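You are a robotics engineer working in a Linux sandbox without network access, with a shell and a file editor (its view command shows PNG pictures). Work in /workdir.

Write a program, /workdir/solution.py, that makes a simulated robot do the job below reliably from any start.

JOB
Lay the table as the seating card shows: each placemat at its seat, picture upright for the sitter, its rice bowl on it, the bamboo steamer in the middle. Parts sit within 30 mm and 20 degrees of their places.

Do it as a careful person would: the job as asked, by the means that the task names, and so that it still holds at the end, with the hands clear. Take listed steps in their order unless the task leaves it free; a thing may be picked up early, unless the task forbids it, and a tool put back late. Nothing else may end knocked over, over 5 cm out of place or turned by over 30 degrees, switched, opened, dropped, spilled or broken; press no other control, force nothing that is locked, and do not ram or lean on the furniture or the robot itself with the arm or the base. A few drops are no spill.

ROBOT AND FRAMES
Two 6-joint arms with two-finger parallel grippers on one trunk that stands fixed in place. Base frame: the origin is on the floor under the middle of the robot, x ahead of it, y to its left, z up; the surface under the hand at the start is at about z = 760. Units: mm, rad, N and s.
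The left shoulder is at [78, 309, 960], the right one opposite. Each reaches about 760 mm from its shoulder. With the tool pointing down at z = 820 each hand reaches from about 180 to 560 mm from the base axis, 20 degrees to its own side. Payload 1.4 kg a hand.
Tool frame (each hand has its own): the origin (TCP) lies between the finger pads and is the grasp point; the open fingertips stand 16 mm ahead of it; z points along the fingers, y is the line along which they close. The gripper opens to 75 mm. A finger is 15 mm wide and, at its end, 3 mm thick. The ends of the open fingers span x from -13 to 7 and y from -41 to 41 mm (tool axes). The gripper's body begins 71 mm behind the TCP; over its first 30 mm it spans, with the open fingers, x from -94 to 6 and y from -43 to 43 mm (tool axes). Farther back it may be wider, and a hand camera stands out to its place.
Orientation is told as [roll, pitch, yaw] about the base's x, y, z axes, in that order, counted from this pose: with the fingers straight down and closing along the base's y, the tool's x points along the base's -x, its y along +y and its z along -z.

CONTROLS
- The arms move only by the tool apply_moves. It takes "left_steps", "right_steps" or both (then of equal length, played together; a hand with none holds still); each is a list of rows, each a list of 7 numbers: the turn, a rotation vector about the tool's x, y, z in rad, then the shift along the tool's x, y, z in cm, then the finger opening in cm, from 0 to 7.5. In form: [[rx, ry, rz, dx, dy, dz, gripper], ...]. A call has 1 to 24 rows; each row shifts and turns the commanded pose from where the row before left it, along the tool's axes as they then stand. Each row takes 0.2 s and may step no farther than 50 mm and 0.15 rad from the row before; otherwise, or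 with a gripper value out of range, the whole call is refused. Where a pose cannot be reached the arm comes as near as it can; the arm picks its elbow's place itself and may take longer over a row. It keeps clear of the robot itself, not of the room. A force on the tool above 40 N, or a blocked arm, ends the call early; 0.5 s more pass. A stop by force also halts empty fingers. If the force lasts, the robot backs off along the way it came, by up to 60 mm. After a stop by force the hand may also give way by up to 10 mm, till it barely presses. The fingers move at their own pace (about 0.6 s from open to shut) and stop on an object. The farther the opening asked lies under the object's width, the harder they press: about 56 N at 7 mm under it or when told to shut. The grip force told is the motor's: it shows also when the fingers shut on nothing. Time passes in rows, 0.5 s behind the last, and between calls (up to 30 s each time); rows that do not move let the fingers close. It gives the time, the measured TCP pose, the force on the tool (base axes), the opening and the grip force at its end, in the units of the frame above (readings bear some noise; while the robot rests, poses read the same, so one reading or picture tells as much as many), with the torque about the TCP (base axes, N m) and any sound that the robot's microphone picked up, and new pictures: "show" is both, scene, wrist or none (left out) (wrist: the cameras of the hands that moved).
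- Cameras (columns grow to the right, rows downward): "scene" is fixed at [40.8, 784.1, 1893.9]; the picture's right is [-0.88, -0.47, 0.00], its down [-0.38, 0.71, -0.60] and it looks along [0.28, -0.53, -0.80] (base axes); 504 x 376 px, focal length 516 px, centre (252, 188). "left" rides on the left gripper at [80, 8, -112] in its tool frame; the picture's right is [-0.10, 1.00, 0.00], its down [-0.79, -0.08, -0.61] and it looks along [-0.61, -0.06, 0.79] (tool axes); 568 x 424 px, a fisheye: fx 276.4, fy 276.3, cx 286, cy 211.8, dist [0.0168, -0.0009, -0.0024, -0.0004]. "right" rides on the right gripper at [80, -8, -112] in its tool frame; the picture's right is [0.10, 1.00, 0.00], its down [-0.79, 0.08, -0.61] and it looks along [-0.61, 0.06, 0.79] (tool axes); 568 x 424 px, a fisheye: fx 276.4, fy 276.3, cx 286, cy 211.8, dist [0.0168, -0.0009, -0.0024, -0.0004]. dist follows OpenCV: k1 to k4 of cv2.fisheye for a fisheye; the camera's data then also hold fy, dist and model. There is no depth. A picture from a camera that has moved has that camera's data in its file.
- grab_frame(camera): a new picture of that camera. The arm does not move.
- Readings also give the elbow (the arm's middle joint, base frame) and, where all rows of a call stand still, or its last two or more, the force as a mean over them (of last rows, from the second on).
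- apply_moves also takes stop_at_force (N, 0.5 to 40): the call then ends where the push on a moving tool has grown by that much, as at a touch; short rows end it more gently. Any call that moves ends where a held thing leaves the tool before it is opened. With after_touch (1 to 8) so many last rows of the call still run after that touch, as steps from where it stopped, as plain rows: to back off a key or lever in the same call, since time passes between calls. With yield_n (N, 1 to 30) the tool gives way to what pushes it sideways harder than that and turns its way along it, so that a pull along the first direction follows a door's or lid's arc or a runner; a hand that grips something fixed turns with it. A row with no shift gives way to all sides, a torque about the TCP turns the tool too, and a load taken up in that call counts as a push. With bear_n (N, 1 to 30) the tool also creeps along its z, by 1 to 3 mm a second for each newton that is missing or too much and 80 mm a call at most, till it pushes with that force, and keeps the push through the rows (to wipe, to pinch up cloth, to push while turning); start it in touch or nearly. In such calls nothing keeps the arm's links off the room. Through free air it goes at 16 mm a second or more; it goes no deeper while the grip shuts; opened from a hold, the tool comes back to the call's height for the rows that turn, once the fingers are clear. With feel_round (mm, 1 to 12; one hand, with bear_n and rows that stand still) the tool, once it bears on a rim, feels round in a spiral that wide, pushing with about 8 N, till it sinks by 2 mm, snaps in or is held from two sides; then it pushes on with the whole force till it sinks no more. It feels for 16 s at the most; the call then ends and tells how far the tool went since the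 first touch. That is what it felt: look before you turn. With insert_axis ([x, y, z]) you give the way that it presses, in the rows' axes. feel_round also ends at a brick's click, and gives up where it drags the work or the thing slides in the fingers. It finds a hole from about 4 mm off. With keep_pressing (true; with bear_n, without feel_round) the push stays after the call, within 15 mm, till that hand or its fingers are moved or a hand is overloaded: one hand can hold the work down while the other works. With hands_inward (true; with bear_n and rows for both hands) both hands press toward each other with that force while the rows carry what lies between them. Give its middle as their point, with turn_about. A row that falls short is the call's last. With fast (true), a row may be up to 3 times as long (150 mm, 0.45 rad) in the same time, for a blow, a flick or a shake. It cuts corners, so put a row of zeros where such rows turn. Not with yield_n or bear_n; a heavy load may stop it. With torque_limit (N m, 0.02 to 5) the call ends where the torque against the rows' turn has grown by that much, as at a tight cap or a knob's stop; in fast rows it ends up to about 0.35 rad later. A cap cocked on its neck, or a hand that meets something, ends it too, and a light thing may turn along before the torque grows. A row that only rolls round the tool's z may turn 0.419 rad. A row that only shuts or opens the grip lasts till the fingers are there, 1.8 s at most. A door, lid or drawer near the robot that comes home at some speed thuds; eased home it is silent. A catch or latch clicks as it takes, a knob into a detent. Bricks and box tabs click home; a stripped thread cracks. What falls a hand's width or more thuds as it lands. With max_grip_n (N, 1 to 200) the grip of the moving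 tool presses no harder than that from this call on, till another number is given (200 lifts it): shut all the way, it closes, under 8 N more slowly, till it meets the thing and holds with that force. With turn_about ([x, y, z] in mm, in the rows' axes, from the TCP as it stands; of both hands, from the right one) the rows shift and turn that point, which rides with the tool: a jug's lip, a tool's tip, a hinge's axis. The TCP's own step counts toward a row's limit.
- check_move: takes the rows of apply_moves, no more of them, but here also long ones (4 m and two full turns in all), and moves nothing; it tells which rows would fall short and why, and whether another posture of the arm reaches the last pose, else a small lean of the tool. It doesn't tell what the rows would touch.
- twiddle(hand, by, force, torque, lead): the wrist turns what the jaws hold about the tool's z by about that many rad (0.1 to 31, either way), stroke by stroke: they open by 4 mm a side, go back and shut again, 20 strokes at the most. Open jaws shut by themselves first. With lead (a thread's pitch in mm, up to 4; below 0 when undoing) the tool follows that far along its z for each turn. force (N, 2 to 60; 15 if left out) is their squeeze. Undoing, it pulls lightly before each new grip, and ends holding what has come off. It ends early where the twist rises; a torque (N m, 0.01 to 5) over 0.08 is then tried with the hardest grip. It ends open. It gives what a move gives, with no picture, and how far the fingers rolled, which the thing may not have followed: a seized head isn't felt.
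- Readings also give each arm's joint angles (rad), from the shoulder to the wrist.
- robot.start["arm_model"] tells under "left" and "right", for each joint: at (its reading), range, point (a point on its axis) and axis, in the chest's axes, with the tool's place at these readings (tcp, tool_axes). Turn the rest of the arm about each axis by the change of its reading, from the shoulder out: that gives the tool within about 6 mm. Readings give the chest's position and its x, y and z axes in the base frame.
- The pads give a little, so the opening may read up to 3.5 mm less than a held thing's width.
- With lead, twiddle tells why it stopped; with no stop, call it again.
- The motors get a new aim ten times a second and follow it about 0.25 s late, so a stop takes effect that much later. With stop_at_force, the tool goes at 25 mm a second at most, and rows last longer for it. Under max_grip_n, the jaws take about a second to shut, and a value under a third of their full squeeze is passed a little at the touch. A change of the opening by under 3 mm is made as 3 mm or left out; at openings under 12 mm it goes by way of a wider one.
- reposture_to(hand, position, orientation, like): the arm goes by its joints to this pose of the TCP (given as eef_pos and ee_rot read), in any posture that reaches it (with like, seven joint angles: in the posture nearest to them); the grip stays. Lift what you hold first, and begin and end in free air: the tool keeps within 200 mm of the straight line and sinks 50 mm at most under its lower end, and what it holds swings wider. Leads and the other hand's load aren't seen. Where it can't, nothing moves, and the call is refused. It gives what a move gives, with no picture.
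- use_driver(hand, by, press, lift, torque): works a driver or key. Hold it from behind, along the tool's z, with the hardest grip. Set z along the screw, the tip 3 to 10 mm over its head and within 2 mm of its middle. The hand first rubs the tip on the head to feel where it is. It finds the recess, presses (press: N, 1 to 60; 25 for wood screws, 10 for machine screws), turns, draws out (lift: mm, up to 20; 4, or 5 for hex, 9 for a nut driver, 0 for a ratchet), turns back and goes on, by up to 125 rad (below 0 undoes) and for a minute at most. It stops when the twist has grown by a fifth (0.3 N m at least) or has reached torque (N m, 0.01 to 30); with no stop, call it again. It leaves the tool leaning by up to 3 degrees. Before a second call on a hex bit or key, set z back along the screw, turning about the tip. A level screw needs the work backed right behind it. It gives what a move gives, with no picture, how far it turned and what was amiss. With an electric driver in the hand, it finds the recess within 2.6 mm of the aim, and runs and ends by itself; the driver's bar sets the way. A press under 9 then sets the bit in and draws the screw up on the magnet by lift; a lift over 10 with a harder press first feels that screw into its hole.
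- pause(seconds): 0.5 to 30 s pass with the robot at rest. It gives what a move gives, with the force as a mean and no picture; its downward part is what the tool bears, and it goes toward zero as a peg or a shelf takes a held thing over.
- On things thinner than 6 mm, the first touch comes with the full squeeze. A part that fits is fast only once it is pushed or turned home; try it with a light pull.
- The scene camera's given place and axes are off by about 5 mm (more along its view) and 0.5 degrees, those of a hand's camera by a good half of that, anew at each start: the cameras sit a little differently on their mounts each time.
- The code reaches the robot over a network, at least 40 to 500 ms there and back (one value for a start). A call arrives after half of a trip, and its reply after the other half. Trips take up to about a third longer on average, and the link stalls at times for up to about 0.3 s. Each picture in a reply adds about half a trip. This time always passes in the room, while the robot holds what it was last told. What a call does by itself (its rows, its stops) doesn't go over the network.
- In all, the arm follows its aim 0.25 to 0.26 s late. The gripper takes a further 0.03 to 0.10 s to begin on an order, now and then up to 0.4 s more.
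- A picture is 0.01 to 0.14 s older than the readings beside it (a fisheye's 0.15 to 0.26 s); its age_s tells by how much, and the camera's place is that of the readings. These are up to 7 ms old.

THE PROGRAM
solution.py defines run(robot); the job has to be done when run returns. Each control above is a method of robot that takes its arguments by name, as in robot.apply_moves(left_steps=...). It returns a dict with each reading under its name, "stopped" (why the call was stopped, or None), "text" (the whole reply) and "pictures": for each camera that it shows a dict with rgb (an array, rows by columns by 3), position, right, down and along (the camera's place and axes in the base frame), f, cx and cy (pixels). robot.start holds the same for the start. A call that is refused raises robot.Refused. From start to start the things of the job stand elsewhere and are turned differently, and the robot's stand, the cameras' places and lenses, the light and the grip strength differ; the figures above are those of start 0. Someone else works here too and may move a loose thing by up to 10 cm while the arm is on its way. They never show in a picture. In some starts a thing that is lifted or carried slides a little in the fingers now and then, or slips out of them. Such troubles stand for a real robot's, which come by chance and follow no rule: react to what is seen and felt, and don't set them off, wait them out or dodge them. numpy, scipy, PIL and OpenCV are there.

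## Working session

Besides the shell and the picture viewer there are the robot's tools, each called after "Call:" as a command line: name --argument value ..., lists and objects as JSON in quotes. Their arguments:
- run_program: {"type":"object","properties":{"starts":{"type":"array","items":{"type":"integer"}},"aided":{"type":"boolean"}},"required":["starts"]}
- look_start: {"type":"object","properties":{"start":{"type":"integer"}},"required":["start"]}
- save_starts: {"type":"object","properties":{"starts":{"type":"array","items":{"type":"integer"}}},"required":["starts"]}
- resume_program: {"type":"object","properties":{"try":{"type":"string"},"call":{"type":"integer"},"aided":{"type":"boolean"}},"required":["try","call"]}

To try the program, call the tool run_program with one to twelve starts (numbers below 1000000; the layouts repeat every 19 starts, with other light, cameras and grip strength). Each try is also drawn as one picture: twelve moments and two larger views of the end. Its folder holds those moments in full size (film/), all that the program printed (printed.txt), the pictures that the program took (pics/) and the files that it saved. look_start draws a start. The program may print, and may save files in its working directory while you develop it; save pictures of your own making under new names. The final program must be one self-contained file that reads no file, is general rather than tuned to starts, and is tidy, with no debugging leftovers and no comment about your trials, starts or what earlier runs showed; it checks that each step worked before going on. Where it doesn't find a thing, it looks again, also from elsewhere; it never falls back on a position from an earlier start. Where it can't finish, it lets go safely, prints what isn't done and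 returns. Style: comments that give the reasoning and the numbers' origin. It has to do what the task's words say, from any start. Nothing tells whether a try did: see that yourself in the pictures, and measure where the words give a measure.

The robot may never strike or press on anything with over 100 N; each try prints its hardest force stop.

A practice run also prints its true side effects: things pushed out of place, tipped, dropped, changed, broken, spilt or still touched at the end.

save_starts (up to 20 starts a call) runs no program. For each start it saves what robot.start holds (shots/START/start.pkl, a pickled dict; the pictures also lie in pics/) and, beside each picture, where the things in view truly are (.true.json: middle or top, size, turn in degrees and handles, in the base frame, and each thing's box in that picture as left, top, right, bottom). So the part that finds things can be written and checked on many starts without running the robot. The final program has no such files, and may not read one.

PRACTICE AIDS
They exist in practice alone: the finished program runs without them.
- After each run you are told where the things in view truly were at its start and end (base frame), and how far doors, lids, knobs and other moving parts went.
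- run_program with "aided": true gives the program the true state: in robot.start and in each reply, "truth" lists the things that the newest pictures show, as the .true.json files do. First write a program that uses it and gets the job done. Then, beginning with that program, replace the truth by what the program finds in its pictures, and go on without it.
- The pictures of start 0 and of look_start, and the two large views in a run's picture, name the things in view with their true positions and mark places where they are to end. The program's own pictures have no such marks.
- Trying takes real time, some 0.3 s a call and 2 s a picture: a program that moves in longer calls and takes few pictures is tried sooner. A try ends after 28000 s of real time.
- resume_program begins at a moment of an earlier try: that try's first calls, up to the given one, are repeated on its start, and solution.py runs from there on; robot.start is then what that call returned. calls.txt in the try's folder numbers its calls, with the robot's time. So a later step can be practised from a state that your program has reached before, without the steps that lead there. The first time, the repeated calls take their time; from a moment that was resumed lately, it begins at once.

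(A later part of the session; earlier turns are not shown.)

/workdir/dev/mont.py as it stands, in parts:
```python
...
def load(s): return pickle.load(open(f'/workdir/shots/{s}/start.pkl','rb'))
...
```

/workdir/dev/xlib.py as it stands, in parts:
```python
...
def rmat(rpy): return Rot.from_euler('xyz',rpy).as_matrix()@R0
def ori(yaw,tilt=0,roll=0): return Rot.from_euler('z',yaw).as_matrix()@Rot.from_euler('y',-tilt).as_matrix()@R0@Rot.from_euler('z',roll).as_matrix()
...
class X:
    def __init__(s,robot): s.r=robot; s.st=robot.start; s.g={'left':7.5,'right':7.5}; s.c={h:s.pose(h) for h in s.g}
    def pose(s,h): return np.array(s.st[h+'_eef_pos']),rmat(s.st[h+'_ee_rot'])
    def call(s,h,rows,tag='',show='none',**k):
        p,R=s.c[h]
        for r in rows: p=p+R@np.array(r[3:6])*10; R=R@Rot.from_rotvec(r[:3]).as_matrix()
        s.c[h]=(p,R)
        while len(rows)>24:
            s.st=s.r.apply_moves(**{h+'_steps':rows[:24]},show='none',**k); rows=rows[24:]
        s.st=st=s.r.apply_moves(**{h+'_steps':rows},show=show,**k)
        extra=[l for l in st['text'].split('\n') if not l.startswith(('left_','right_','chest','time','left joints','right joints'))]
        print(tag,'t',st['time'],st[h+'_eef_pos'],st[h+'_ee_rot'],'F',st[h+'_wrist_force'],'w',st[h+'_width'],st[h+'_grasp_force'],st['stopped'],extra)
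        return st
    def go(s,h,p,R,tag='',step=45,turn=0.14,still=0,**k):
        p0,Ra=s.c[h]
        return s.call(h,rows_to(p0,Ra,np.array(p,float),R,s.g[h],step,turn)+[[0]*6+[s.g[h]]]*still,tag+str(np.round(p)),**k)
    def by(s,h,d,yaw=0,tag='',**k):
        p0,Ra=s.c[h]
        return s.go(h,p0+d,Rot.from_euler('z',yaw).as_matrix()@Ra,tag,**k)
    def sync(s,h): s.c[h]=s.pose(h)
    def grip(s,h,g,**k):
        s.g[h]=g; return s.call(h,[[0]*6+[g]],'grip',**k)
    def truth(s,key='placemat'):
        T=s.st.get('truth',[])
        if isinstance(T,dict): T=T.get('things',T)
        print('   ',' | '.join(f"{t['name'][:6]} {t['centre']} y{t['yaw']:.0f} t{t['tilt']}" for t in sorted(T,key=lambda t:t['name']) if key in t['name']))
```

Call:
run_program --starts '[0]' --aided true

```text
start 0: the program ran to its end; ended at 44 s after 24 calls; force stops 0; side effects: none; picture: runs/005_start0/film.png
truly, at the start (base frame, mm): cat placemat middle [504.0, -119.0, 762.0], turned -24.0 degrees; rice bowl middle [340.0, 219.0, 789.0], turned 6.0 degrees; rabbit placemat middle [545.0, 67.0, 766.0], turned -154.0 degrees; rice bowl middle [321.0, 381.0, 789.0], turned 170.0 degrees; pink bear placemat middle [553.0, 69.0, 762.0], turned 91.0 degrees; rice bowl middle [559.0, 307.0, 789.0], turned 80.0 degrees; brown bear placemat middle [491.0, -38.0, 770.0], turned -162.0 degrees; rice bowl middle [360.0, -523.0, 789.0], turned -78.0 degrees; dog placemat middle [524.0, -104.0, 766.0], turned 51.0 degrees; rice bowl middle [326.0, -239.0, 789.0], turned -92.0 degrees; bamboo steamer middle [590.0, -387.0, 786.0], turned 72.0 degrees
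truly, at the end (base frame, mm): cat placemat middle [504.0, -120.0, 762.0], turned -24.0 degrees; rice bowl middle [340.0, 219.0, 789.0], turned 6.0 degrees; rabbit placemat middle [552.0, 83.0, 766.0], turned -157.0 degrees; rice bowl middle [321.0, 381.0, 789.0], turned 170.0 degrees; pink bear placemat middle [554.0, 69.0, 762.0], turned 91.0 degrees; rice bowl middle [559.0, 307.0, 789.0], turned 80.0 degrees; brown bear placemat middle [462.0, -75.0, 770.0], turned 173.0 degrees; rice bowl middle [360.0, -523.0, 789.0], turned -78.0 degrees; dog placemat middle [524.0, -109.0, 766.0], turned 48.0 degrees; rice bowl middle [326.0, -239.0, 789.0], turned -92.0 degrees; bamboo steamer middle [590.0, -387.0, 786.0], turned 72.0 degrees; seating card middle [824.0, -24.0, 874.0], turned -85.0 degrees
.0, -119.0, 762.0] y-24 t0 | dog pl [524.0, -104.0, 766.0] y51 t0 | pink b [553.0, 69.0, 762.0] y91 t0 | rabbit [544.0, 67.0, 766.0] y-154 t0
low[468. -32. 800.] t 14.8 [453.6, -53.8, 814.6] [-0.003, -0.008, 0.438] F [-8.3, -5.1, -0.6] w 75.1 0.0 None []
dn[468. -32. 772.] t 16.2 [454.5, -51.7, 790.0] [-0.003, -0.007, 0.44] F [-5.3, -3.7, 1.2] w 75.1 0.1 None []
    brown  [468.0, -32.0, 770.0] y-161 t0
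turn[468. -32. 772.] t 18.5 [444.8, -50.2, 790.1] [0.0, 0.035, -0.042] F [-1.5, -0.9, 1.1] w 75.1 0.0 None []
    brown  [469.0, -31.0, 770.0] y-161 t0
turn[468. -32. 772.] t 21.1 [446.9, -47.3, 789.9] [0.005, 0.03, -0.546] F [6.3, 3.5, 0.3] w 75.1 0.2 None []
    brown  [471.0, -32.0, 770.0] y-162 t1
drag[468.  28. 772.] t 22.8 [456.2, 8.6, 790.4] [0.012, 0.007, -0.557] F [-7.6, -6.7, 1.8] w 75.1 0.1 None []
    brown  [472.0, -31.0, 770.0] y-163 t0
drag[468. -62. 772.] t 24.9 [454.5, -74.5, 789.7] [0.023, 0.003, -0.562] F [4.0, 2.2, 1.8] w 74.7 0.1 None []
    brown  [458.0, -75.0, 770.0] y-132 t1
drag[468. -32. 772.] t 26.2 [453.8, -50.6, 789.7] [0.014, 0.003, -0.557] F [-4.9, -3.5, 0.0] w 75.1 0.1 None []
    brown  [459.0, -74.0, 770.0] y-136 t0
up[468. -32. 832.] t 27.7 [452.8, -48.9, 843.4] [0.006, 0.009, -0.557] F [-4.1, -2.1, -1.3] w 75.1 0.0 None []
    brown  [459.0, -74.0, 770.0] y-136 t0
low[459. -74. 800.] t 30.3 [443.0, -92.0, 813.6] [0.002, 0.005, 0.436] F [1.8, 0.7, -1.0] w 75.1 0.1 None []
dn[459. -74. 757.] t 32.1 [444.7, -91.2, 787.8] [0.002, -0.012, 0.44] F [2.2, 1.4, 7.3] w 75.1 0.1 None []
    brown  [459.0, -74.0, 770.0] y-136 t1
turn[459. -74. 757.] t 34.4 [442.2, -91.9, 787.6] [0.002, -0.002, -0.041] F [-0.4, -0.6, 7.4] w 75.1 0.1 None []
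    brown  [462.0, -81.0, 770.0] y-163 t1
turn[459. -74. 757.] t 36.8 [444.3, -89.9, 788.3] [0.012, -0.003, -0.537] F [5.3, 0.8, 4.6] w 75.1 0.1 None []
    brown  [467.0, -92.0, 770.0] y168 t2
drag[459. -14. 757.] t 38.5 [448.6, -44.8, 788.0] [-0.017, -0.017, -0.559] F [-3.3, -3.6, 4.0] w 75.1 0.1 None []
    brown  [468.0, -65.0, 772.0] y165 t6
drag[ 459. -104.  757.] t 40.6 [448.1, -94.0, 790.2] [0.103, 0.033, -0.559] F [1.9, 3.4, 4.8] w 74.7 0.2 None []
    brown  [462.0, -74.0, 774.0] y173 t8
drag[459. -74. 757.] t 41.9 [447.1, -89.8, 788.1] [0.038, 0.005, -0.562] F [-3.2, -1.1, 5.7] w 75.1 0.1 None []
    brown  [462.0, -75.0, 771.0] y173 t4
up[459. -74. 817.] t 43.2 [441.3, -91.9, 830.1] [0.007, 0.018, -0.557] F [-0.7, -1.1, -0.8] w 75.1 0.0 None []
    brown  [462.0, -75.0, 770.0] y173 t0
```

```bash
cd /workdir; head -n 28 $(ls -d runs/* | tail -1)/printed.txt
```

```text
above[480 -45 850] t 2.1 [469.0, -67.4, 869.0] [0.003, -0.009, 0.434] F [-5.7, -3.5, -0.1] w 75.1 0.1 None ['right hand out of reach, approached as far as the arm can: row 6 (row 6: joint 4 at its end (1 is at the shoulder); short by 28.0 mm and 0.052 rad)']
low[485 -40 800] t 3.4 [473.4, -61.6, 819.3] [0.003, -0.003, 0.438] F [-7.3, -5.3, 0.4] w 75.1 0.0 None []
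dn[485. -40. 775.] t 4.8 [473.9, -60.2, 794.4] [0.003, -0.007, 0.44] F [2.1, 1.5, -0.1] w 75.1 0.1 None []
drag[440. -35. 775.] t 6.5 [431.3, -52.2, 790.0] [0.001, -0.012, 0.442] F [7.2, 3.6, -0.6] w 75.1 0.1 None []
    brown  [474.0, -31.0, 771.0] y-157 t1
drag[395. -30. 775.] t 8.2 [384.6, -46.4, 786.3] [-0.002, -0.002, 0.445] F [1.7, 1.7, 0.5] w 75.1 0.0 None []
    brown  [468.0, -32.0, 772.0] y-161 t5
drag[350. -25. 775.] t 9.9 [339.4, -38.0, 786.6] [-0.004, 0.005, 0.444] F [1.1, 1.5, -0.1] w 75.1 0.1 None []
    brown  [468.0, -32.0, 770.0] y-161 t0
drag[305. -20. 775.] t 11.7 [292.4, -31.1, 786.5] [-0.002, 0.005, 0.444] F [2.7, 0.6, -1.6] w 75.1 0.2 None []
    brown  [468.0, -32.0, 770.0] y-161 t0
up[305. -20. 835.] t 13.0 [293.0, -31.6, 845.7] [0.0, 0.0, 0.445] F [2.6, 1.5, -0.8] w 75.1 0.1 None []
    brown  [468.0, -32.0, 770.0] y-161 t0 | cat pl [504.0, -119.0, 762.0] y-24 t0 | dog pl [524.0, -104.0, 766.0] y51 t0 | pink b [553.0, 69.0, 762.0] y91 t0 | rabbit [544.0, 67.0, 766.0] y-154 t0
low[468. -32. 800.] t 14.8 [453.6, -53.8, 814.6] [-0.003, -0.008, 0.438] F [-8.3, -5.1, -0.6] w 75.1 0.0 None []
dn[468. -32. 772.] t 16.2 [454.5, -51.7, 790.0] [-0.003, -0.007, 0.44] F [-5.3, -3.7, 1.2] w 75.1 0.1 None []
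    brown  [468.0, -32.0, 770.0] y-161 t0
turn[468. -32. 772.] t 18.5 [444.8, -50.2, 790.1] [0.0, 0.035, -0.042] F [-1.5, -0.9, 1.1] w 75.1 0.0 None []
    brown  [469.0, -31.0, 770.0] y-161 t0
turn[468. -32. 772.] t 21.1 [446.9, -47.3, 789.9] [0.005, 0.03, -0.546] F [6.3, 3.5, 0.3] w 75.1 0.2 None []
    brown  [471.0, -32.0, 770.0] y-162 t1
drag[468.  28. 772.] t 22.8 [456.2, 8.6, 790.4] [0.012, 0.007, -0.557] F [-7.6, -6.7, 1.8] w 75.1 0.1 None []
    brown  [472.0, -31.0, 770.0] y-163 t0
drag[468. -62. 772.] t 24.9 [454.5, -74.5, 789.7] [0.023, 0.003, -0.562] F [4.0, 2.2, 1.8] w 74.7 0.1 None []
    brown  [458.0, -75.0, 770.0] y-132 t1
drag[468. -32. 772.] t 26.2 [453.8, -50.6, 789.7] [0.014, 0.003, -0.557] F [-4.9, -3.5, 0.0] w 75.1 0.1 None []
    brown  [459.0, -74.0, 770.0] y-136 t0
up[468. -32. 832.] t 27.7 [452.8, -48.9, 843.4] [0.006, 0.009, -0.557] F [-4.1, -2.1, -1.3] w 75.1 0.0 None []
    brown  [459.0, -74.0, 770.0] y-136 t0
```

```bash
cd /workdir
cat > dev/kin.py <<'E'
import numpy as np
def joints(side,p,R):
    """side=+1 left,-1 right"""
    x,y,z=R.T
    W=p-166.4*z-44.2*x-np.array([60,300*side,960.])
    az=np.arctan2(W[1],W[0]); e=np.array([np.cos(az),np.sin(az),0]); n=np.array([-e[1],e[0],0])
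    phi=np.arctan2(z@e,z[2])%(2*np.pi)
    u=np.sin(phi)*e+np.array([0,0,np.cos(phi)])
    sway=np.arcsin(np.clip(z@n,-1,1))
    a=np.cross(n,u)   # tool x at zero roll
    roll=np.arctan2(np.cross(a,x)@z,a@x)
    J=W-73.9*u; r=J@e-20; d=np.hypot(r,J[2])
    c=(d*d-264**2-252.3**2)/(2*264*252.3); bend=np.arccos(np.clip(c,-1,1))
    q2=np.arctan2(r,J[2])-np.arctan2(252.3*np.sin(bend),264+252.3*np.cos(bend))
    q4=bend+0.24
    return np.array([-side*az,q2,0,q4,phi-q2-q4,np.pi/2+side*sway,-side*roll]),d
E
cd dev; cat > t3.py <<'E'
from kin import *; from xlib import *; from mont import load
for s in (0,8,13):
  d=load(s)
  for h,sd in (('left',1),('right',-1)): print(joints(sd,np.array(d[h+'_eef_pos']),rmat(d[h+'_ee_rot']))[0].round(3),d[h+'_joint angles'])
print(joints(-1,np.array([539.9,-38.9,940.4]),rmat([0.033,-1.295,-0.026]))[0].round(3),[0.663,0.482,0.0,1.922,-0.492,2.197,0.215])
print(joints(-1,np.array([401.8,-205.9,1044.3]),rmat([-0.014,-0.504,-0.003]))[0].round(3),[0.311,0.054,0.0,1.543,1.063,1.733,0.278])
print(joints(-1,np.array([469.0, -67.4, 869.0]),rmat([0.003, -0.009, 0.434])))
E
python3 t3.py
```

```text
[-0.457  0.092  0.     1.699  1.349  1.587 -0.455] [-0.457, 0.093, 0.0, 1.698, 1.349, 1.587, -0.456]
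[0.231 0.327 0.    1.491 1.323 1.564 0.233] [0.232, 0.326, 0.0, 1.492, 1.321, 1.566, 0.234]
[0.524 0.243 0.    1.597 1.298 1.555 0.52 ] [0.524, 0.243, 0.0, 1.599, 1.299, 1.555, 0.52]
[0.556 0.298 0.    1.529 1.332 1.574 0.552] [0.557, 0.298, 0.0, 1.529, 1.332, 1.574, 0.553]
[0.786 0.333 0.    1.482 1.33  1.577 0.782] [0.787, 0.333, 0.0, 1.484, 1.33, 1.576, 0.784]
[0.224 0.157 0.    1.702 1.291 1.568 0.226] [0.225, 0.157, 0.0, 1.703, 1.29, 1.567, 0.227]
[ 0.664  0.482  0.     1.922 -0.49   2.197  0.216] [0.663, 0.482, 0.0, 1.922, -0.492, 2.197, 0.215]
[0.311 0.055 0.    1.542 1.065 1.734 0.278] [0.311, 0.054, 0.0, 1.543, 1.063, 1.733, 0.278]
(array([0.50921253, 1.19661979, 0.        , 0.40174793, 1.53402496,
       1.56848107, 0.07520968]), np.float64(514.6133327062026))
```

```bash
cd /workdir
cat > dev/e1.py <<'E'
def run(robot):
    x=X(robot); h='right'; K='brown'
    def mat(): return np.array([t for t in x.st['truth'] if K in t['name']][0]['centre'])
    def hover(m,R):
        x.go(h,[m[0],m[1],830],R,'hover'); x.sync(h); x.go(h,[m[0],m[1],795],R,'low')
    hover([490,-40],ori(0.3,0.25))
    x.by(h,[0,0,-30],tag='dn',step=10)
    for i in range(4): x.by(h,[-45,0,0],step=15,tag='drag',show='wrist'); x.truth(K)
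    x.by(h,[15,0,0],tag='relax')
    x.by(h,[0,0,60],tag='up',show='both'); x.truth()
    m=mat()
    for depth in (12,25):
        hover(m,ori(1.2,0.0))
        x.go(h,[m[0],m[1],780-depth],ori(1.2,0.0),'dn',step=10,show='wrist'); x.truth(K)
        for i in range(2): x.by(h,[0,0,0],yaw=-0.6,turn=0.08,tag='turn',show='wrist'); x.truth(K)
        for d in ([0,60,0],[0,-90,0],[0,30,0],[40,0,0],[-40,0,0]): x.by(h,d,step=15,tag='drag',show='wrist'); x.truth(K)
        x.by(h,[0,0,60],tag='up',show='both'); x.truth(K); m=mat()
E
cat dev/xlib.py dev/e1.py > solution.py
```

```text
(no output)
```

Call:
run_program --starts '[0]' --aided true

```text
start 0: the program ran to its end; ended at 53 s after 31 calls; force stops 1, the hardest at 40 N; side effects: none; picture: runs/006_start0/film.png
truly, at the start (base frame, mm): cat placemat middle [504.0, -119.0, 762.0], turned -24.0 degrees; rice bowl middle [340.0, 219.0, 789.0], turned 6.0 degrees; rabbit placemat middle [545.0, 67.0, 766.0], turned -154.0 degrees; rice bowl middle [321.0, 381.0, 789.0], turned 170.0 degrees; pink bear placemat middle [553.0, 69.0, 762.0], turned 91.0 degrees; rice bowl middle [559.0, 307.0, 789.0], turned 80.0 degrees; brown bear placemat middle [491.0, -38.0, 770.0], turned -162.0 degrees; rice bowl middle [360.0, -523.0, 789.0], turned -78.0 degrees; dog placemat middle [524.0, -104.0, 766.0], turned 51.0 degrees; rice bowl middle [326.0, -239.0, 789.0], turned -92.0 degrees; bamboo steamer middle [590.0, -387.0, 786.0], turned 72.0 degrees
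truly, at the end (base frame, mm): cat placemat middle [505.0, -121.0, 762.0], turned -22.0 degrees; rice bowl middle [340.0, 219.0, 789.0], turned 6.0 degrees; rabbit placemat middle [544.0, 68.0, 766.0], turned -155.0 degrees; rice bowl middle [321.0, 381.0, 789.0], turned 170.0 degrees; pink bear placemat middle [553.0, 69.0, 762.0], turned 91.0 degrees; rice bowl middle [559.0, 307.0, 789.0], turned 80.0 degrees; brown bear placemat middle [329.0, -54.0, 762.0], turned -163.0 degrees; rice bowl middle [360.0, -523.0, 789.0], turned -78.0 degrees; dog placemat middle [522.0, -105.0, 766.0], turned 53.0 degrees; rice bowl middle [326.0, -239.0, 789.0], turned -92.0 degrees; bamboo steamer middle [590.0, -387.0, 786.0], turned 72.0 degrees
0.009] F [4.5, 0.9, 5.8] w 75.1 0.0 None []
    brown  [349.0, -50.0, 762.0] y-161 t0
up[368. -30. 828.] t 32.4 [367.7, -32.2, 821.6] [-0.014, 0.009, 0.005] F [-1.5, -1.6, -2.1] w 75.1 0.1 None []
    brown  [349.0, -50.0, 762.0] y-161 t0
hover[349. -50. 830.] t 35.3 [348.5, -50.6, 826.3] [0.004, 0.012, 1.196] F [2.6, 2.3, -0.6] w 75.1 0.1 None []
low[349. -50. 795.] t 36.3 [350.7, -47.9, 800.0] [-0.005, -0.012, 1.201] F [2.4, 2.7, -0.1] w 75.1 0.2 None []
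dn[349. -50. 755.] t 37.7 [349.8, -48.0, 782.7] [-0.004, -0.01, 1.201] F [0.9, 0.7, -0.4] w 75.1 0.1 stopped in row 4 (right hand): the force on the tool passed its limit at 40 N (the readings are from after the stop); the commanded pose is now the measured one ['stops so far: 1, the hardest at 40 N', 'stopped in row 4 (right hand): the force on the tool passed its limit at 40 N (the readings are from after the stop); the commanded pose is now the measured one']
    brown  [349.0, -50.0, 762.0] y-161 t0
turn[349. -50. 755.] t 40.4 [347.4, -47.0, 782.9] [0.005, -0.01, 0.609] F [-4.2, -3.3, 2.0] w 75.1 0.0 None ['stops so far: 1, the hardest at 40 N']
    brown  [349.0, -50.0, 762.0] y-161 t0
turn[349. -50. 755.] t 42.9 [345.0, -47.4, 782.1] [0.005, 0.016, 0.014] F [1.8, 1.6, 0.1] w 75.1 0.1 None ['stops so far: 1, the hardest at 40 N']
    brown  [350.0, -50.0, 762.0] y-161 t0
drag[349.  10. 755.] t 44.7 [349.1, 12.8, 784.1] [0.017, -0.009, 0.002] F [-4.8, -4.6, 1.1] w 75.1 0.1 None ['stops so far: 1, the hardest at 40 N']
    brown  [350.0, -50.0, 762.0] y-161 t0
drag[349. -80. 755.] t 46.8 [349.3, -72.6, 781.7] [0.019, -0.005, -0.001] F [-0.4, 1.7, 2.1] w 74.7 0.1 None ['stops so far: 1, the hardest at 40 N']
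    brown  [349.0, -54.0, 762.0] y-160 t0
drag[349. -50. 755.] t 48.2 [348.3, -46.8, 782.3] [0.021, -0.006, 0.002] F [-2.7, -2.8, -0.2] w 75.1 0.1 None ['stops so far: 1, the hardest at 40 N']
    brown  [349.0, -54.0, 762.0] y-160 t0
drag[389. -50. 755.] t 49.7 [388.5, -44.1, 782.2] [0.021, -0.009, -0.002] F [-3.8, -2.0, 0.1] w 75.1 0.1 None ['stops so far: 1, the hardest at 40 N']
    brown  [349.0, -54.0, 762.0] y-160 t0
drag[349. -50. 755.] t 51.2 [353.3, -45.0, 782.6] [0.017, -0.018, 0.004] F [3.5, 2.0, 0.1] w 75.1 0.0 None ['stops so far: 1, the hardest at 40 N']
    brown  [329.0, -54.0, 762.0] y-163 t0
up[349. -50. 815.] t 52.5 [349.7, -48.8, 838.4] [0.005, -0.002, 0.002] F [-0.1, -0.8, -1.6] w 75.1 0.1 None ['stops so far: 1, the hardest at 40 N']
    brown  [329.0, -54.0, 762.0] y-163 t0
```

```bash
cd /workdir; head -n 32 $(ls -d runs/* | tail -1)/printed.txt | sed 's/None \[\]//'
```

```text
hover[490 -40 830] t 2.0 [492.3, -42.6, 835.0] [0.003, -0.251, 0.293] F [-7.4, -4.8, -0.4] w 75.1 0.1 
low[490 -40 795] t 3.0 [490.0, -37.9, 793.5] [-0.004, -0.251, 0.304] F [-2.2, -2.7, 1.7] w 75.1 0.0 
dn[490. -40. 765.] t 4.3 [491.3, -36.4, 788.3] [0.0, -0.258, 0.304] F [0.8, -0.2, 11.5] w 74.7 0.1 
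drag[445. -40. 765.] t 5.7 [484.6, -34.7, 789.1] [-0.005, -0.398, 0.269] F [1.3, -4.6, 6.3] w 74.7 0.1 
    brown  [491.0, -37.0, 770.0] y-162 t0
drag[400. -40. 765.] t 7.2 [445.4, -25.6, 788.3] [0.005, -0.433, 0.272] F [4.0, 1.1, 6.7] w 75.1 0.0 
    brown  [458.0, -30.0, 770.0] y-166 t2
drag[355. -40. 765.] t 8.8 [397.6, -24.1, 785.6] [-0.009, -0.426, 0.306] F [5.0, 0.5, 5.6] w 75.1 0.1 
    brown  [413.0, -28.0, 767.0] y-159 t4
drag[310. -40. 765.] t 10.3 [356.0, -21.2, 784.4] [0.0, -0.44, 0.293] F [4.7, 1.2, 4.7] w 75.1 0.0 
    brown  [376.0, -26.0, 766.0] y-159 t3
relax[325. -40. 765.] t 11.4 [357.6, -23.3, 784.0] [0.005, -0.405, 0.295] F [0.5, -1.0, 5.8] w 75.1 0.0 
up[325. -40. 825.] t 12.6 [325.4, -43.3, 813.5] [-0.028, -0.255, 0.311] F [1.3, -0.3, -2.8] w 75.1 0.1 
    brown  [368.0, -30.0, 766.0] y-160 t3 | cat pl [503.0, -119.0, 762.0] y-24 t0 | dog pl [521.0, -103.0, 766.0] y51 t0 | pink b [553.0, 69.0, 762.0] y91 t0 | rabbit [544.0, 68.0, 766.0] y-155 t0
hover[368. -30. 830.] t 15.1 [366.3, -29.5, 825.8] [-0.007, 0.0, 1.204] F [-2.4, -1.2, -0.5] w 75.1 0.0 
low[368. -30. 795.] t 16.2 [366.7, -29.4, 795.4] [0.002, 0.002, 1.202] F [-4.2, -3.8, 1.3] w 75.1 0.0 
dn[368. -30. 768.] t 17.6 [367.7, -28.7, 785.4] [-0.002, 0.002, 1.202] F [-1.8, -0.8, 7.3] w 74.7 0.2 
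    brown  [368.0, -30.0, 766.0] y-160 t3
turn[368. -30. 768.] t 20.2 [380.9, -15.7, 786.1] [-0.001, -0.072, 0.628] F [0.4, 0.0, 6.9] w 75.1 0.1 
    brown  [368.0, -31.0, 766.0] y-161 t3
turn[368. -30. 768.] t 22.7 [395.1, -14.7, 785.6] [0.05, -0.107, 0.016] F [2.1, -0.3, 6.6] w 75.1 0.1 
    brown  [367.0, -31.0, 764.0] y-161 t1
drag[368.  30. 768.] t 24.5 [380.7, 21.1, 783.5] [-0.022, -0.033, 0.004] F [-1.6, -6.2, 5.8] w 74.7 0.1 
    brown  [353.0, -3.0, 762.0] y-161 t0
drag[368. -60. 768.] t 26.6 [379.1, -33.7, 784.0] [0.075, -0.044, -0.002] F [0.9, 4.1, 3.3] w 74.7 0.0 
    brown  [349.0, -50.0, 762.0] y-161 t0
drag[368. -30. 768.] t 27.9 [377.3, -28.4, 781.4] [0.014, -0.028, 0.0] F [-2.0, -3.7, 3.7] w 75.1 0.1 
    brown  [349.0, -50.0, 762.0] y-161 t0
drag[408. -30. 768.] t 29.4 [384.1, -30.5, 782.1] [-0.016, 0.086, 0.028] F [-7.2, -4.3, 6.0] w 74.7 0.1 
    brown  [349.0, -50.0, 762.0] y-161 t0
drag[368. -30. 768.] t 31.0 [379.3, -27.9, 781.6] [0.012, -0.028, 0.009] F [4.5, 0.9, 5.8] w 75.1 0.0 
    brown  [349.0, -50.0, 762.0] y-161 t0
```

```bash
cd /workdir
python3 - <<'E'
s=open('/workdir/dev/xlib.py').read()
a=s.index("        extra="); b=s.index("        return st")
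s=s[:a]+"""        extra=[l[:60] for l in st['text'].split('\\n') if 'reach' in l or 'stopped' in l or 'sound' in l]
        T=[t for t in st.get('truth',[]) if s.K in t['name']] if show!='none' else []
        if tag: print(tag,'|',*np.round(st[h+'_eef_pos']).astype(int),'|',*np.round(np.degrees(st[h+'_ee_rot'])).astype(int),'| Fz',st[h+'_wrist_force'][2],'w',round(st[h+'_width']),*extra,*[f"=> {t['centre']} y{t['yaw']:.0f} t{t['tilt']}" for t in T[:1]])
"""+s[b:]
s=s.replace("tag+str(np.round(p))","tag and tag+str(np.round(p).astype(int))").replace("s.r=robot;","s.r=robot; s.K='brown';")
open('/workdir/dev/xlib.py','w').write(s)
E
cat > dev/e1.py <<'E'
def run(robot):
    x=X(robot); h='right'; x.sync(h)
    def mat(): return np.array([t for t in x.st['truth'] if x.K in t['name']][0]['centre'])
    def press(m,R,depth,z=782):
        x.go(h,[m[0],m[1],825],R); x.sync(h); x.go(h,[m[0],m[1],z+12],R); x.go(h,[m[0],m[1],z-depth],R,'dn',step=4,show='wrist')
    def up():
        p,R=x.pose(h); c=x.c[h][0]
        x.by(h,[p[0]-c[0],p[1]-c[1],0]); x.by(h,[0,0,825-c[2]],tag='up',show='wrist',step=20)
    x.by(h,[0,0,0],show='wrist')
    print('== two fingers, off centre, turn')
    for off,depth in ((0,35),(60,20),(60,35)):
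        press(mat()+[off,0,0],ori(0,0.0),depth)
        for yaw in (-0.4,-0.4,0.4,0.4): x.by(h,[0,0,0],yaw=yaw,turn=0.08,tag='turn',show='wrist')
        up()
    print('== shut fingers, centre')
    x.grip(h,0)
    press(mat(),ori(0,0.0),12)
    for d in ([0,60,0],[0,40,0],[0,-80,0],[0,-40,0]): x.by(h,d,step=10,tag='drag',show='wrist')
    up()
    print('== shut fingers, rim')
    press(mat()+[-65,0,0],ori(0,0.0),12)
    for d in ([0,60,0],[0,40,0],[0,-80,0],[0,-40,0]): x.by(h,d,step=10,tag='drag',show='wrist')
    up()
E
cat dev/xlib.py dev/e1.py > solution.py; tail -n 2 runs/006_start0/calls.txt
```

```text
30 51.2 s apply_moves
31 52.5 s apply_moves
```

Call:
resume_program --try "runs/006_start0" --call 31 --aided true

```text
start 0: the program ran to its end; ended at 133 s after 47 calls; force stops 1, the hardest at 40 N; side effects: none; picture: runs/007_start0/film.png
truly, at the start (base frame, mm): cat placemat middle [504.0, -119.0, 762.0], turned -24.0 degrees; rice bowl middle [340.0, 219.0, 789.0], turned 6.0 degrees; rabbit placemat middle [545.0, 67.0, 766.0], turned -154.0 degrees; rice bowl middle [321.0, 381.0, 789.0], turned 170.0 degrees; pink bear placemat middle [553.0, 69.0, 762.0], turned 91.0 degrees; rice bowl middle [559.0, 307.0, 789.0], turned 80.0 degrees; brown bear placemat middle [491.0, -38.0, 770.0], turned -162.0 degrees; rice bowl middle [360.0, -523.0, 789.0], turned -78.0 degrees; dog placemat middle [524.0, -104.0, 766.0], turned 51.0 degrees; rice bowl middle [326.0, -239.0, 789.0], turned -92.0 degrees; bamboo steamer middle [590.0, -387.0, 786.0], turned 72.0 degrees
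truly, at the end (base frame, mm): cat placemat middle [505.0, -121.0, 762.0], turned -22.0 degrees; rice bowl middle [340.0, 219.0, 789.0], turned 6.0 degrees; rabbit placemat middle [544.0, 68.0, 766.0], turned -155.0 degrees; rice bowl middle [321.0, 381.0, 789.0], turned 170.0 degrees; pink bear placemat middle [553.0, 69.0, 762.0], turned 91.0 degrees; rice bowl middle [559.0, 307.0, 789.0], turned 80.0 degrees; brown bear placemat middle [349.0, -41.0, 762.0], turned -157.0 degrees; rice bowl middle [360.0, -523.0, 789.0], turned -78.0 degrees; dog placemat middle [522.0, -105.0, 766.0], turned 53.0 degrees; rice bowl middle [326.0, -239.0, 789.0], turned -92.0 degrees; bamboo steamer middle [590.0, -387.0, 786.0], turned 72.0 degrees
, -54.0, 762.0] y-163 t0
turn[329 -54 747] | 339 -55 780 | 0 -2 -24 | Fz 16.6 w 75 => [329.0, -54.0, 762.0] y-163 t0
turn[329 -54 747] | 327 -52 780 | 1 1 -1 | Fz 15.0 w 75 => [329.0, -54.0, 762.0] y-163 t0
up[327 -52 825] | 322 -51 823 | 0 1 -1 | Fz -0.5 w 75 => [329.0, -54.0, 762.0] y-163 t0
dn[389 -54 762] | 393 -53 781 | 0 0 0 | Fz 7.3 w 75 => [329.0, -54.0, 762.0] y-163 t0
turn[389 -54 762] | 389 -52 781 | 0 1 -22 | Fz 6.2 w 75 => [330.0, -50.0, 762.0] y-166 t0
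turn[389 -54 762] | 398 -58 781 | 0 -1 -45 | Fz 7.6 w 75 => [329.0, -49.0, 762.0] y-166 t0
turn[389 -54 762] | 388 -51 781 | 0 1 -24 | Fz 6.4 w 75 => [329.0, -49.0, 762.0] y-166 t0
turn[389 -54 762] | 387 -52 780 | 0 1 -1 | Fz 7.9 w 75 => [334.0, -54.0, 762.0] y-162 t0
up[387 -52 825] | 391 -50 825 | 0 1 0 | Fz -1.4 w 75 => [334.0, -54.0, 762.0] y-162 t0
dn[394 -54 747] | 395 -56 780 | 0 0 0 | Fz 13.4 w 75 => [334.0, -54.0, 762.0] y-162 t0
turn[394 -54 747] | 404 -58 780 | 0 -2 -22 | Fz 13.8 w 75 => [334.0, -53.0, 762.0] y-162 t0
turn[394 -54 747] | 414 -66 780 | 2 -3 -45 | Fz 17.0 w 75 => [334.0, -53.0, 762.0] y-162 t0
turn[394 -54 747] | 404 -57 780 | 1 -2 -23 | Fz 14.9 w 75 => [334.0, -53.0, 762.0] y-162 t0
turn[394 -54 747] | 392 -54 780 | 0 1 -2 | Fz 13.6 w 75 => [334.0, -53.0, 762.0] y-162 t0
up[392 -54 825] | 393 -57 818 | 0 0 0 | Fz -2.4 w 75 => [334.0, -53.0, 762.0] y-162 t0
== shut fingers, centre
grip | 393 -58 818 | -1 0 0 | Fz -0.8 w 0
dn[334 -53 770] | 336 -52 781 | 0 -1 0 | Fz 4.8 w 0 => [334.0, -53.0, 762.0] y-162 t0
drag[334   7 770] | 333 -5 782 | -2 1 0 | Fz 2.6 w 0 => [333.0, -9.0, 762.0] y-161 t0
drag[334  47 770] | 334 34 783 | -2 0 0 | Fz 2.4 w 0 => [335.0, 28.0, 762.0] y-161 t0
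drag[334 -33 770] | 342 -14 782 | 4 -2 -1 | Fz 2.9 w 0 => [340.0, -13.0, 762.0] y-162 t0
drag[334 -73 770] | 342 -56 781 | 3 -1 -1 | Fz 3.7 w 0 => [340.0, -53.0, 762.0] y-162 t0
up[342 -56 825] | 342 -56 825 | 1 0 0 | Fz -0.3 w 0 => [340.0, -53.0, 762.0] y-162 t0
== shut fingers, rim
dn[275 -53 770] | 278 -54 781 | 0 -1 0 | Fz 6.1 w 0 => [340.0, -53.0, 762.0] y-162 t0
drag[275   7 770] | 275 -20 782 | -5 1 1 | Fz 7.1 w 0 => [339.0, -25.0, 762.0] y-162 t0
drag[275  47 770] | 276 21 783 | -5 0 1 | Fz 7.3 w 0 => [340.0, 16.0, 762.0] y-163 t0
drag[275 -33 770] | 285 -12 782 | 5 -1 -1 | Fz 3.5 w 0 => [346.0, -7.0, 762.0] y-161 t0
drag[275 -73 770] | 288 -52 781 | 5 -2 -1 | Fz 3.2 w 0 => [349.0, -41.0, 762.0] y-157 t0
up[288 -52 825] | 289 -55 824 | 0 0 0 | Fz -1.2 w 0 => [349.0, -41.0, 762.0] y-157 t0
```

```bash
cd /workdir
cat >> dev/xlib.py <<'E'
    def both(s,paths,tag='',show='none',**k):
        R={}
        for h,pts in paths.items():
            p,Ra=s.c[h]; R[h+'_steps']=[]
            for q in pts: R[h+'_steps'].append([0,0,0,*(Ra.T@(np.array(q)-p)/10),s.g[h]]); p=np.array(q,float)
            s.c[h]=(p,Ra)
        s.st=st=s.r.apply_moves(**R,show=show,**k)
        T=[t for t in st.get('truth',[]) if s.K in t['name']] if show!='none' else []
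        print(tag,*[f"| {np.round(s.c[h][0])} {np.round(st[h+'_eef_pos'])} Fz {st[h+'_wrist_force'][2]}" for h in paths],st['stopped'],[l[:90] for l in st['text'].split('\n') if 'reach' in l],*[f"=> {t['centre']} y{t['yaw']:.0f} t{t['tilt']}" for t in T[:1]])
E
cat > dev/e1.py <<'E'
def run(robot):
    x=X(robot); h='right'; x.g[h]=0
    def mat(): return np.array([t for t in x.st['truth'] if x.K in t['name']][0]['centre'])
    def press(m,R,depth,z=782,h='right'):
        x.go(h,[m[0],m[1],825],R); x.sync(h); x.go(h,[m[0],m[1],z+12],R); x.go(h,[m[0],m[1],z-depth],R,'dn',step=4)
    def up(h='right'):
        p,R=x.pose(h); c=x.c[h][0]
        x.by(h,[p[0]-c[0],p[1]-c[1],0]); x.by(h,[0,0,835-c[2]],tag='up',show='wrist',step=20)
    x.by(h,[0,0,0],show='wrist')
    print('== edge pushes')
    for d in (45,-30):
        m=mat(); sg=np.sign(d)
        press(m+[-d*0-abs(d),-sg*105,0],ori(0,0.0),6,z=777)
        for i in range(3): x.by(h,[0,sg*35,0],step=8,tag='push',show='wrist')
        up()
    m=mat(); print('== couple')
    x.g['left']=0; x.go('left',[330,100,950],ori(0,0))
    RL=Rot.from_euler('x',-0.25).as_matrix()@ori(0,0); RR=Rot.from_euler('x',0.25).as_matrix()@ori(0,0)
    press(m+[0,-68,0],RR,14); x.go('left',m+[0,75,130],RL); press(m+[0,68,0],RL,14,h='left')
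    def arc(a,sg): return [m[0]-sg*68*np.sin(a),m[1]+sg*68*np.cos(a),768]
    a0=0
    for a1 in (0.35,0.7,0,-0.35,-0.7,-0.5):
        A=np.linspace(a0,a1,7)[1:]; a0=a1
        x.both({'left':[arc(a,1) for a in A],'right':[arc(a,-1) for a in A]},f'a {a1}',show='wrist')
E
cat dev/xlib.py dev/e1.py > solution.py; tail -n 1 runs/007_start0/calls.txt
```

```text
78 132.5 s apply_moves
```

Call:
resume_program --try "runs/007_start0" --call 78 --aided true

```text
start 0: the program ran to its end; ended at 186 s after 31 calls; force stops 0; side effects: mat bear is still touched; picture: runs/008_start0/film.png
truly, at the start (base frame, mm): cat placemat middle [504.0, -119.0, 762.0], turned -24.0 degrees; rice bowl middle [340.0, 219.0, 789.0], turned 6.0 degrees; rabbit placemat middle [545.0, 67.0, 766.0], turned -154.0 degrees; rice bowl middle [321.0, 381.0, 789.0], turned 170.0 degrees; pink bear placemat middle [553.0, 69.0, 762.0], turned 91.0 degrees; rice bowl middle [559.0, 307.0, 789.0], turned 80.0 degrees; brown bear placemat middle [491.0, -38.0, 770.0], turned -162.0 degrees; rice bowl middle [360.0, -523.0, 789.0], turned -78.0 degrees; dog placemat middle [524.0, -104.0, 766.0], turned 51.0 degrees; rice bowl middle [326.0, -239.0, 789.0], turned -92.0 degrees; bamboo steamer middle [590.0, -387.0, 786.0], turned 72.0 degrees
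truly, at the end (base frame, mm): cat placemat middle [518.0, -134.0, 762.0], turned -15.0 degrees; rice bowl middle [340.0, 219.0, 789.0], turned 6.0 degrees; rabbit placemat middle [544.0, 68.0, 766.0], turned -155.0 degrees; rice bowl middle [321.0, 381.0, 789.0], turned 170.0 degrees; pink bear placemat middle [553.0, 69.0, 762.0], turned 91.0 degrees; rice bowl middle [559.0, 307.0, 789.0], turned 80.0 degrees; brown bear placemat middle [368.0, -53.0, 762.0], turned -154.0 degrees; rice bowl middle [360.0, -523.0, 789.0], turned -78.0 degrees; dog placemat middle [533.0, -116.0, 766.0], turned 60.0 degrees; rice bowl middle [326.0, -239.0, 789.0], turned -92.0 degrees; bamboo steamer middle [590.0, -387.0, 786.0], turned 72.0 degrees
== edge pushes
dn[ 304 -146  771] | 309 -146 776 | 0 -1 0 | Fz 6.1 w 0
push[ 304 -111  771] | 306 -129 777 | -4 -1 1 | Fz 2.9 w 0 => [349.0, -41.0, 762.0] y-157 t0
push[304 -76 771] | 304 -91 777 | -4 0 0 | Fz 3.8 w 0 => [353.0, -18.0, 762.0] y-160 t0
push[304 -41 771] | 302 -60 778 | -5 0 1 | Fz 5.1 w 0 => [357.0, 9.0, 762.0] y-164 t0
up[302 -60 835] | 304 -62 831 | -1 -1 0 | Fz -0.9 w 0 => [357.0, 9.0, 762.0] y-164 t0
dn[327 114 771] | 325 115 781 | 0 0 0 | Fz 3.4 w 0
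push[327  79 771] | 328 102 781 | 5 -1 0 | Fz 2.5 w 0 => [357.0, 9.0, 762.0] y-164 t0
push[327  44 771] | 328 64 780 | 4 0 0 | Fz 3.0 w 0 => [363.0, -17.0, 762.0] y-159 t0
push[327   9 771] | 328 29 779 | 4 0 0 | Fz 1.4 w 0 => [367.0, -50.0, 762.0] y-156 t0
up[328  29 835] | 324 31 829 | 0 1 0 | Fz -1.7 w 0 => [367.0, -51.0, 762.0] y-156 t0
== couple
dn[ 367 -119  768] | 371 -117 780 | 14 0 0 | Fz 4.5 w 0
dn[367  17 768] | 365 20 782 | -15 0 0 | Fz 7.0 w 0
a 0.35 | [344.  13. 768.] [363.  18. 783.] Fz 7.3 | [ 390. -115.  768.] [ 374. -117.  780.] Fz 5.7 None [] => [367.0, -51.0, 762.0] y-156 t0
a 0.7 | [323.   1. 768.] [353.   8. 783.] Fz 7.3 | [ 411. -103.  768.] [ 393. -108.  780.] Fz 5.0 None [] => [367.0, -53.0, 762.0] y-153 t0
a 0 | [367.  17. 768.] [358.  12. 782.] Fz 5.9 | [ 367. -119.  768.] [ 390. -110.  780.] Fz 1.3 None [] => [367.0, -53.0, 762.0] y-153 t0
a -0.35 | [390.  13. 768.] [362.  12. 782.] Fz 6.4 | [ 344. -115.  768.] [ 370. -108.  780.] Fz 2.2 None [] => [367.0, -53.0, 762.0] y-153 t0
a -0.7 | [411.   1. 768.] [373.   8. 782.] Fz 6.0 | [ 323. -103.  768.] [ 352. -100.  780.] Fz 2.9 None [] => [368.0, -53.0, 762.0] y-153 t0
a -0.5 | [400.   9. 768.] [374.   8. 782.] Fz 7.2 | [ 334. -111.  768.] [ 351. -102.  780.] Fz 1.6 None [] => [368.0, -53.0, 762.0] y-154 t0
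```

```bash
cd /workdir
cat > dev/e1.py <<'E'
def run(robot):
    x=X(robot); h='right'
    def thing(): return np.array([t for t in x.st['truth'] if x.K in t['name']][0]['centre'])
    def press(m,R,depth,z=782):
        x.go(h,[m[0],m[1],835],R); x.sync(h); x.go(h,[m[0],m[1],z+12],R); x.go(h,[m[0],m[1],z-depth],R,'dn',step=4)
    def up():
        p,R=x.pose(h); c=x.c[h][0]
        x.by(h,[p[0]-c[0],p[1]-c[1],0]); x.by(h,[0,0,850-c[2]],tag='up',show='wrist',step=20)
    x.K='steamer'; x.g[h]=3.5
    R=ori(np.pi/2); x.go(h,[506,-387,850],R,'hover',show='wrist'); x.sync(h)
    x.go(h,[506,-387,802],R,'dn',step=8); x.grip(h,0,show='wrist')
    x.by(h,[0,0,40],tag='lift',step=8,show='both')
    x.by(h,[0,0,60],tag='lift',step=12)
    x.go(h,[330,-110,900],ori(np.pi/2+1.0),'carry',step=20,turn=0.07,show='both')
    x.by(h,[0,0,-85],tag='dn',step=12,show='wrist')
    x.by(h,[0,0,-18],tag='dn',step=4,show='wrist')
    x.grip(h,3.5,show='wrist'); x.by(h,[0,0,90],tag='up',step=15,show='wrist')
    x.K='rice'; x.g[h]=5
    R=Rot.from_euler('x',0.3).as_matrix()@ori(0)
    x.go(h,[326,-239-66,860],R,'hover',show='wrist'); x.sync(h)
    x.go(h,[326,-239-52,808],R,'dn',step=8,show='wrist'); x.grip(h,0,show='wrist'); x.truth('rice')
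    x.by(h,[0,0,40],tag='lift',step=8,show='both'); x.truth('rice')
    x.by(h,[-20,-110,0],tag='carry',step=15,show='wrist'); x.truth('rice')
    x.by(h,[0,0,-45],tag='dn',step=4,show='wrist'); x.truth('rice')
    x.grip(h,5,show='wrist'); x.by(h,[0,-25,80],tag='up',step=15,show='wrist'); x.truth('rice')
    x.K='brown'; x.g[h]=0
    press([491,-38],ori(0.3,0.25),12,z=789)
    for i in range(4): x.by(h,[10,-75,-2],step=12,tag='drag',show='wrist')
    up(); x.truth()
E
cat dev/xlib.py dev/e1.py > solution.py
```

```text
(no output)
```

Call:
run_program --starts '[0]' --aided true

```text
start 0: the program ran to its end; ended at 62 s after 27 calls; force stops 0; side effects: none; picture: runs/009_start0/film.png
truly, at the start (base frame, mm): cat placemat middle [504.0, -119.0, 762.0], turned -24.0 degrees; rice bowl middle [340.0, 219.0, 789.0], turned 6.0 degrees; rabbit placemat middle [545.0, 67.0, 766.0], turned -154.0 degrees; rice bowl middle [321.0, 381.0, 789.0], turned 170.0 degrees; pink bear placemat middle [553.0, 69.0, 762.0], turned 91.0 degrees; rice bowl middle [559.0, 307.0, 789.0], turned 80.0 degrees; brown bear placemat middle [491.0, -38.0, 770.0], turned -162.0 degrees; rice bowl middle [360.0, -523.0, 789.0], turned -78.0 degrees; dog placemat middle [524.0, -104.0, 766.0], turned 51.0 degrees; rice bowl middle [326.0, -239.0, 789.0], turned -92.0 degrees; bamboo steamer middle [590.0, -387.0, 786.0], turned 72.0 degrees
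truly, at the end (base frame, mm): cat placemat middle [528.0, -233.0, 762.0], turned -40.0 degrees; rice bowl middle [340.0, 219.0, 789.0], turned 6.0 degrees; rabbit placemat middle [546.0, 67.0, 766.0], turned -153.0 degrees; rice bowl middle [321.0, 381.0, 789.0], turned 170.0 degrees; pink bear placemat middle [554.0, 68.0, 762.0], turned 92.0 degrees; rice bowl middle [559.0, 307.0, 789.0], turned 80.0 degrees; brown bear placemat middle [500.0, -82.0, 771.0], turned -162.0 degrees; rice bowl middle [360.0, -523.0, 789.0], turned -78.0 degrees; dog placemat middle [552.0, -227.0, 766.0], turned 35.0 degrees; rice bowl middle [312.0, -347.0, 789.0], turned -99.0 degrees; bamboo steamer middle [369.0, -63.0, 790.0], turned 121.0 degrees; seating card middle [824.0, -24.0, 874.0], turned -85.0 degrees
2.0] y136 t4
up[ 330 -110  887] | 333 -110 884 | 0 0 147 | Fz -0.5 w 35 => [367.0, -38.0, 792.0] y136 t4
hover[ 326 -305  860] | 326 -305 861 | 17 0 0 | Fz -0.3 w 50 => [340.0, 219.0, 789.0] y6 t0
dn[ 326 -291  808] | 328 -294 809 | 17 0 0 | Fz 1.1 w 50 => [340.0, 219.0, 789.0] y6 t0
grip | 327 -293 808 | 17 0 0 | Fz 1.6 w 10 => [340.0, 219.0, 789.0] y6 t0
    rice b [340.0, 219.0, 789.0] y6 t0 | rice b [321.0, 381.0, 789.0] y170 t0 | rice b [559.0, 307.0, 789.0] y80 t0 | rice b [360.0, -523.0, 789.0] y-78 t0 | rice b [332.0, -239.0, 791.0] y-101 t5
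lift[ 326 -291  848] | 327 -292 841 | 17 0 0 | Fz -3.3 w 10 => [340.0, 219.0, 789.0] y6 t0
    rice b [340.0, 219.0, 789.0] y6 t0 | rice b [321.0, 381.0, 789.0] y170 t0 | rice b [559.0, 307.0, 789.0] y80 t0 | rice b [360.0, -523.0, 789.0] y-78 t0 | rice b [332.0, -238.0, 823.0] y-101 t5
carry[ 306 -401  848] | 308 -404 844 | 16 -1 0 | Fz -1.9 w 10 => [340.0, 219.0, 789.0] y6 t0
    rice b [340.0, 219.0, 789.0] y6 t0 | rice b [321.0, 381.0, 789.0] y170 t0 | rice b [559.0, 307.0, 789.0] y80 t0 | rice b [360.0, -523.0, 789.0] y-78 t0 | rice b [313.0, -348.0, 825.0] y-100 t4
dn[ 306 -401  803] | 309 -404 809 | 16 -1 0 | Fz 5.1 w 10 => [340.0, 219.0, 789.0] y6 t0
    rice b [340.0, 219.0, 789.0] y6 t0 | rice b [321.0, 381.0, 789.0] y170 t0 | rice b [559.0, 307.0, 789.0] y80 t0 | rice b [360.0, -523.0, 789.0] y-78 t0 | rice b [313.0, -349.0, 791.0] y-100 t4
grip | 308 -403 809 | 16 -1 0 | Fz 0.1 w 50 => [340.0, 219.0, 789.0] y6 t0
up[ 306 -426  883] | 305 -424 879 | 18 0 -1 | Fz -1.0 w 50 => [340.0, 219.0, 789.0] y6 t0
    rice b [340.0, 219.0, 789.0] y6 t0 | rice b [321.0, 381.0, 789.0] y170 t0 | rice b [559.0, 307.0, 789.0] y80 t0 | rice b [360.0, -523.0, 789.0] y-78 t0 | rice b [312.0, -347.0, 789.0] y-99 t0
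dn[491 -38 777] | 493 -37 789 | 0 -14 17 | Fz 5.8 w 0
drag[ 501 -113  775] | 507 -81 789 | 6 -17 17 | Fz 4.1 w 0 => [493.0, -39.0, 770.0] y-162 t0
drag[ 511 -188  773] | 521 -172 784 | 3 -17 17 | Fz 3.1 w 0 => [501.0, -66.0, 772.0] y-166 t4
drag[ 521 -263  771] | 531 -244 784 | 3 -17 17 | Fz 2.7 w 0 => [501.0, -67.0, 774.0] y-165 t8
drag[ 531 -338  769] | 537 -331 776 | 2 -16 17 | Fz 3.6 w 0 => [500.0, -82.0, 771.0] y-162 t6
up[ 537 -331  850] | 537 -329 845 | 1 -14 17 | Fz -1.6 w 0 => [500.0, -82.0, 771.0] y-162 t6
    brown  [500.0, -82.0, 771.0] y-162 t6 | cat pl [528.0, -233.0, 762.0] y-40 t0 | dog pl [552.0, -227.0, 766.0] y35 t0 | pink b [554.0, 68.0, 762.0] y92 t0 | rabbit [546.0, 67.0, 766.0] y-153 t0
```

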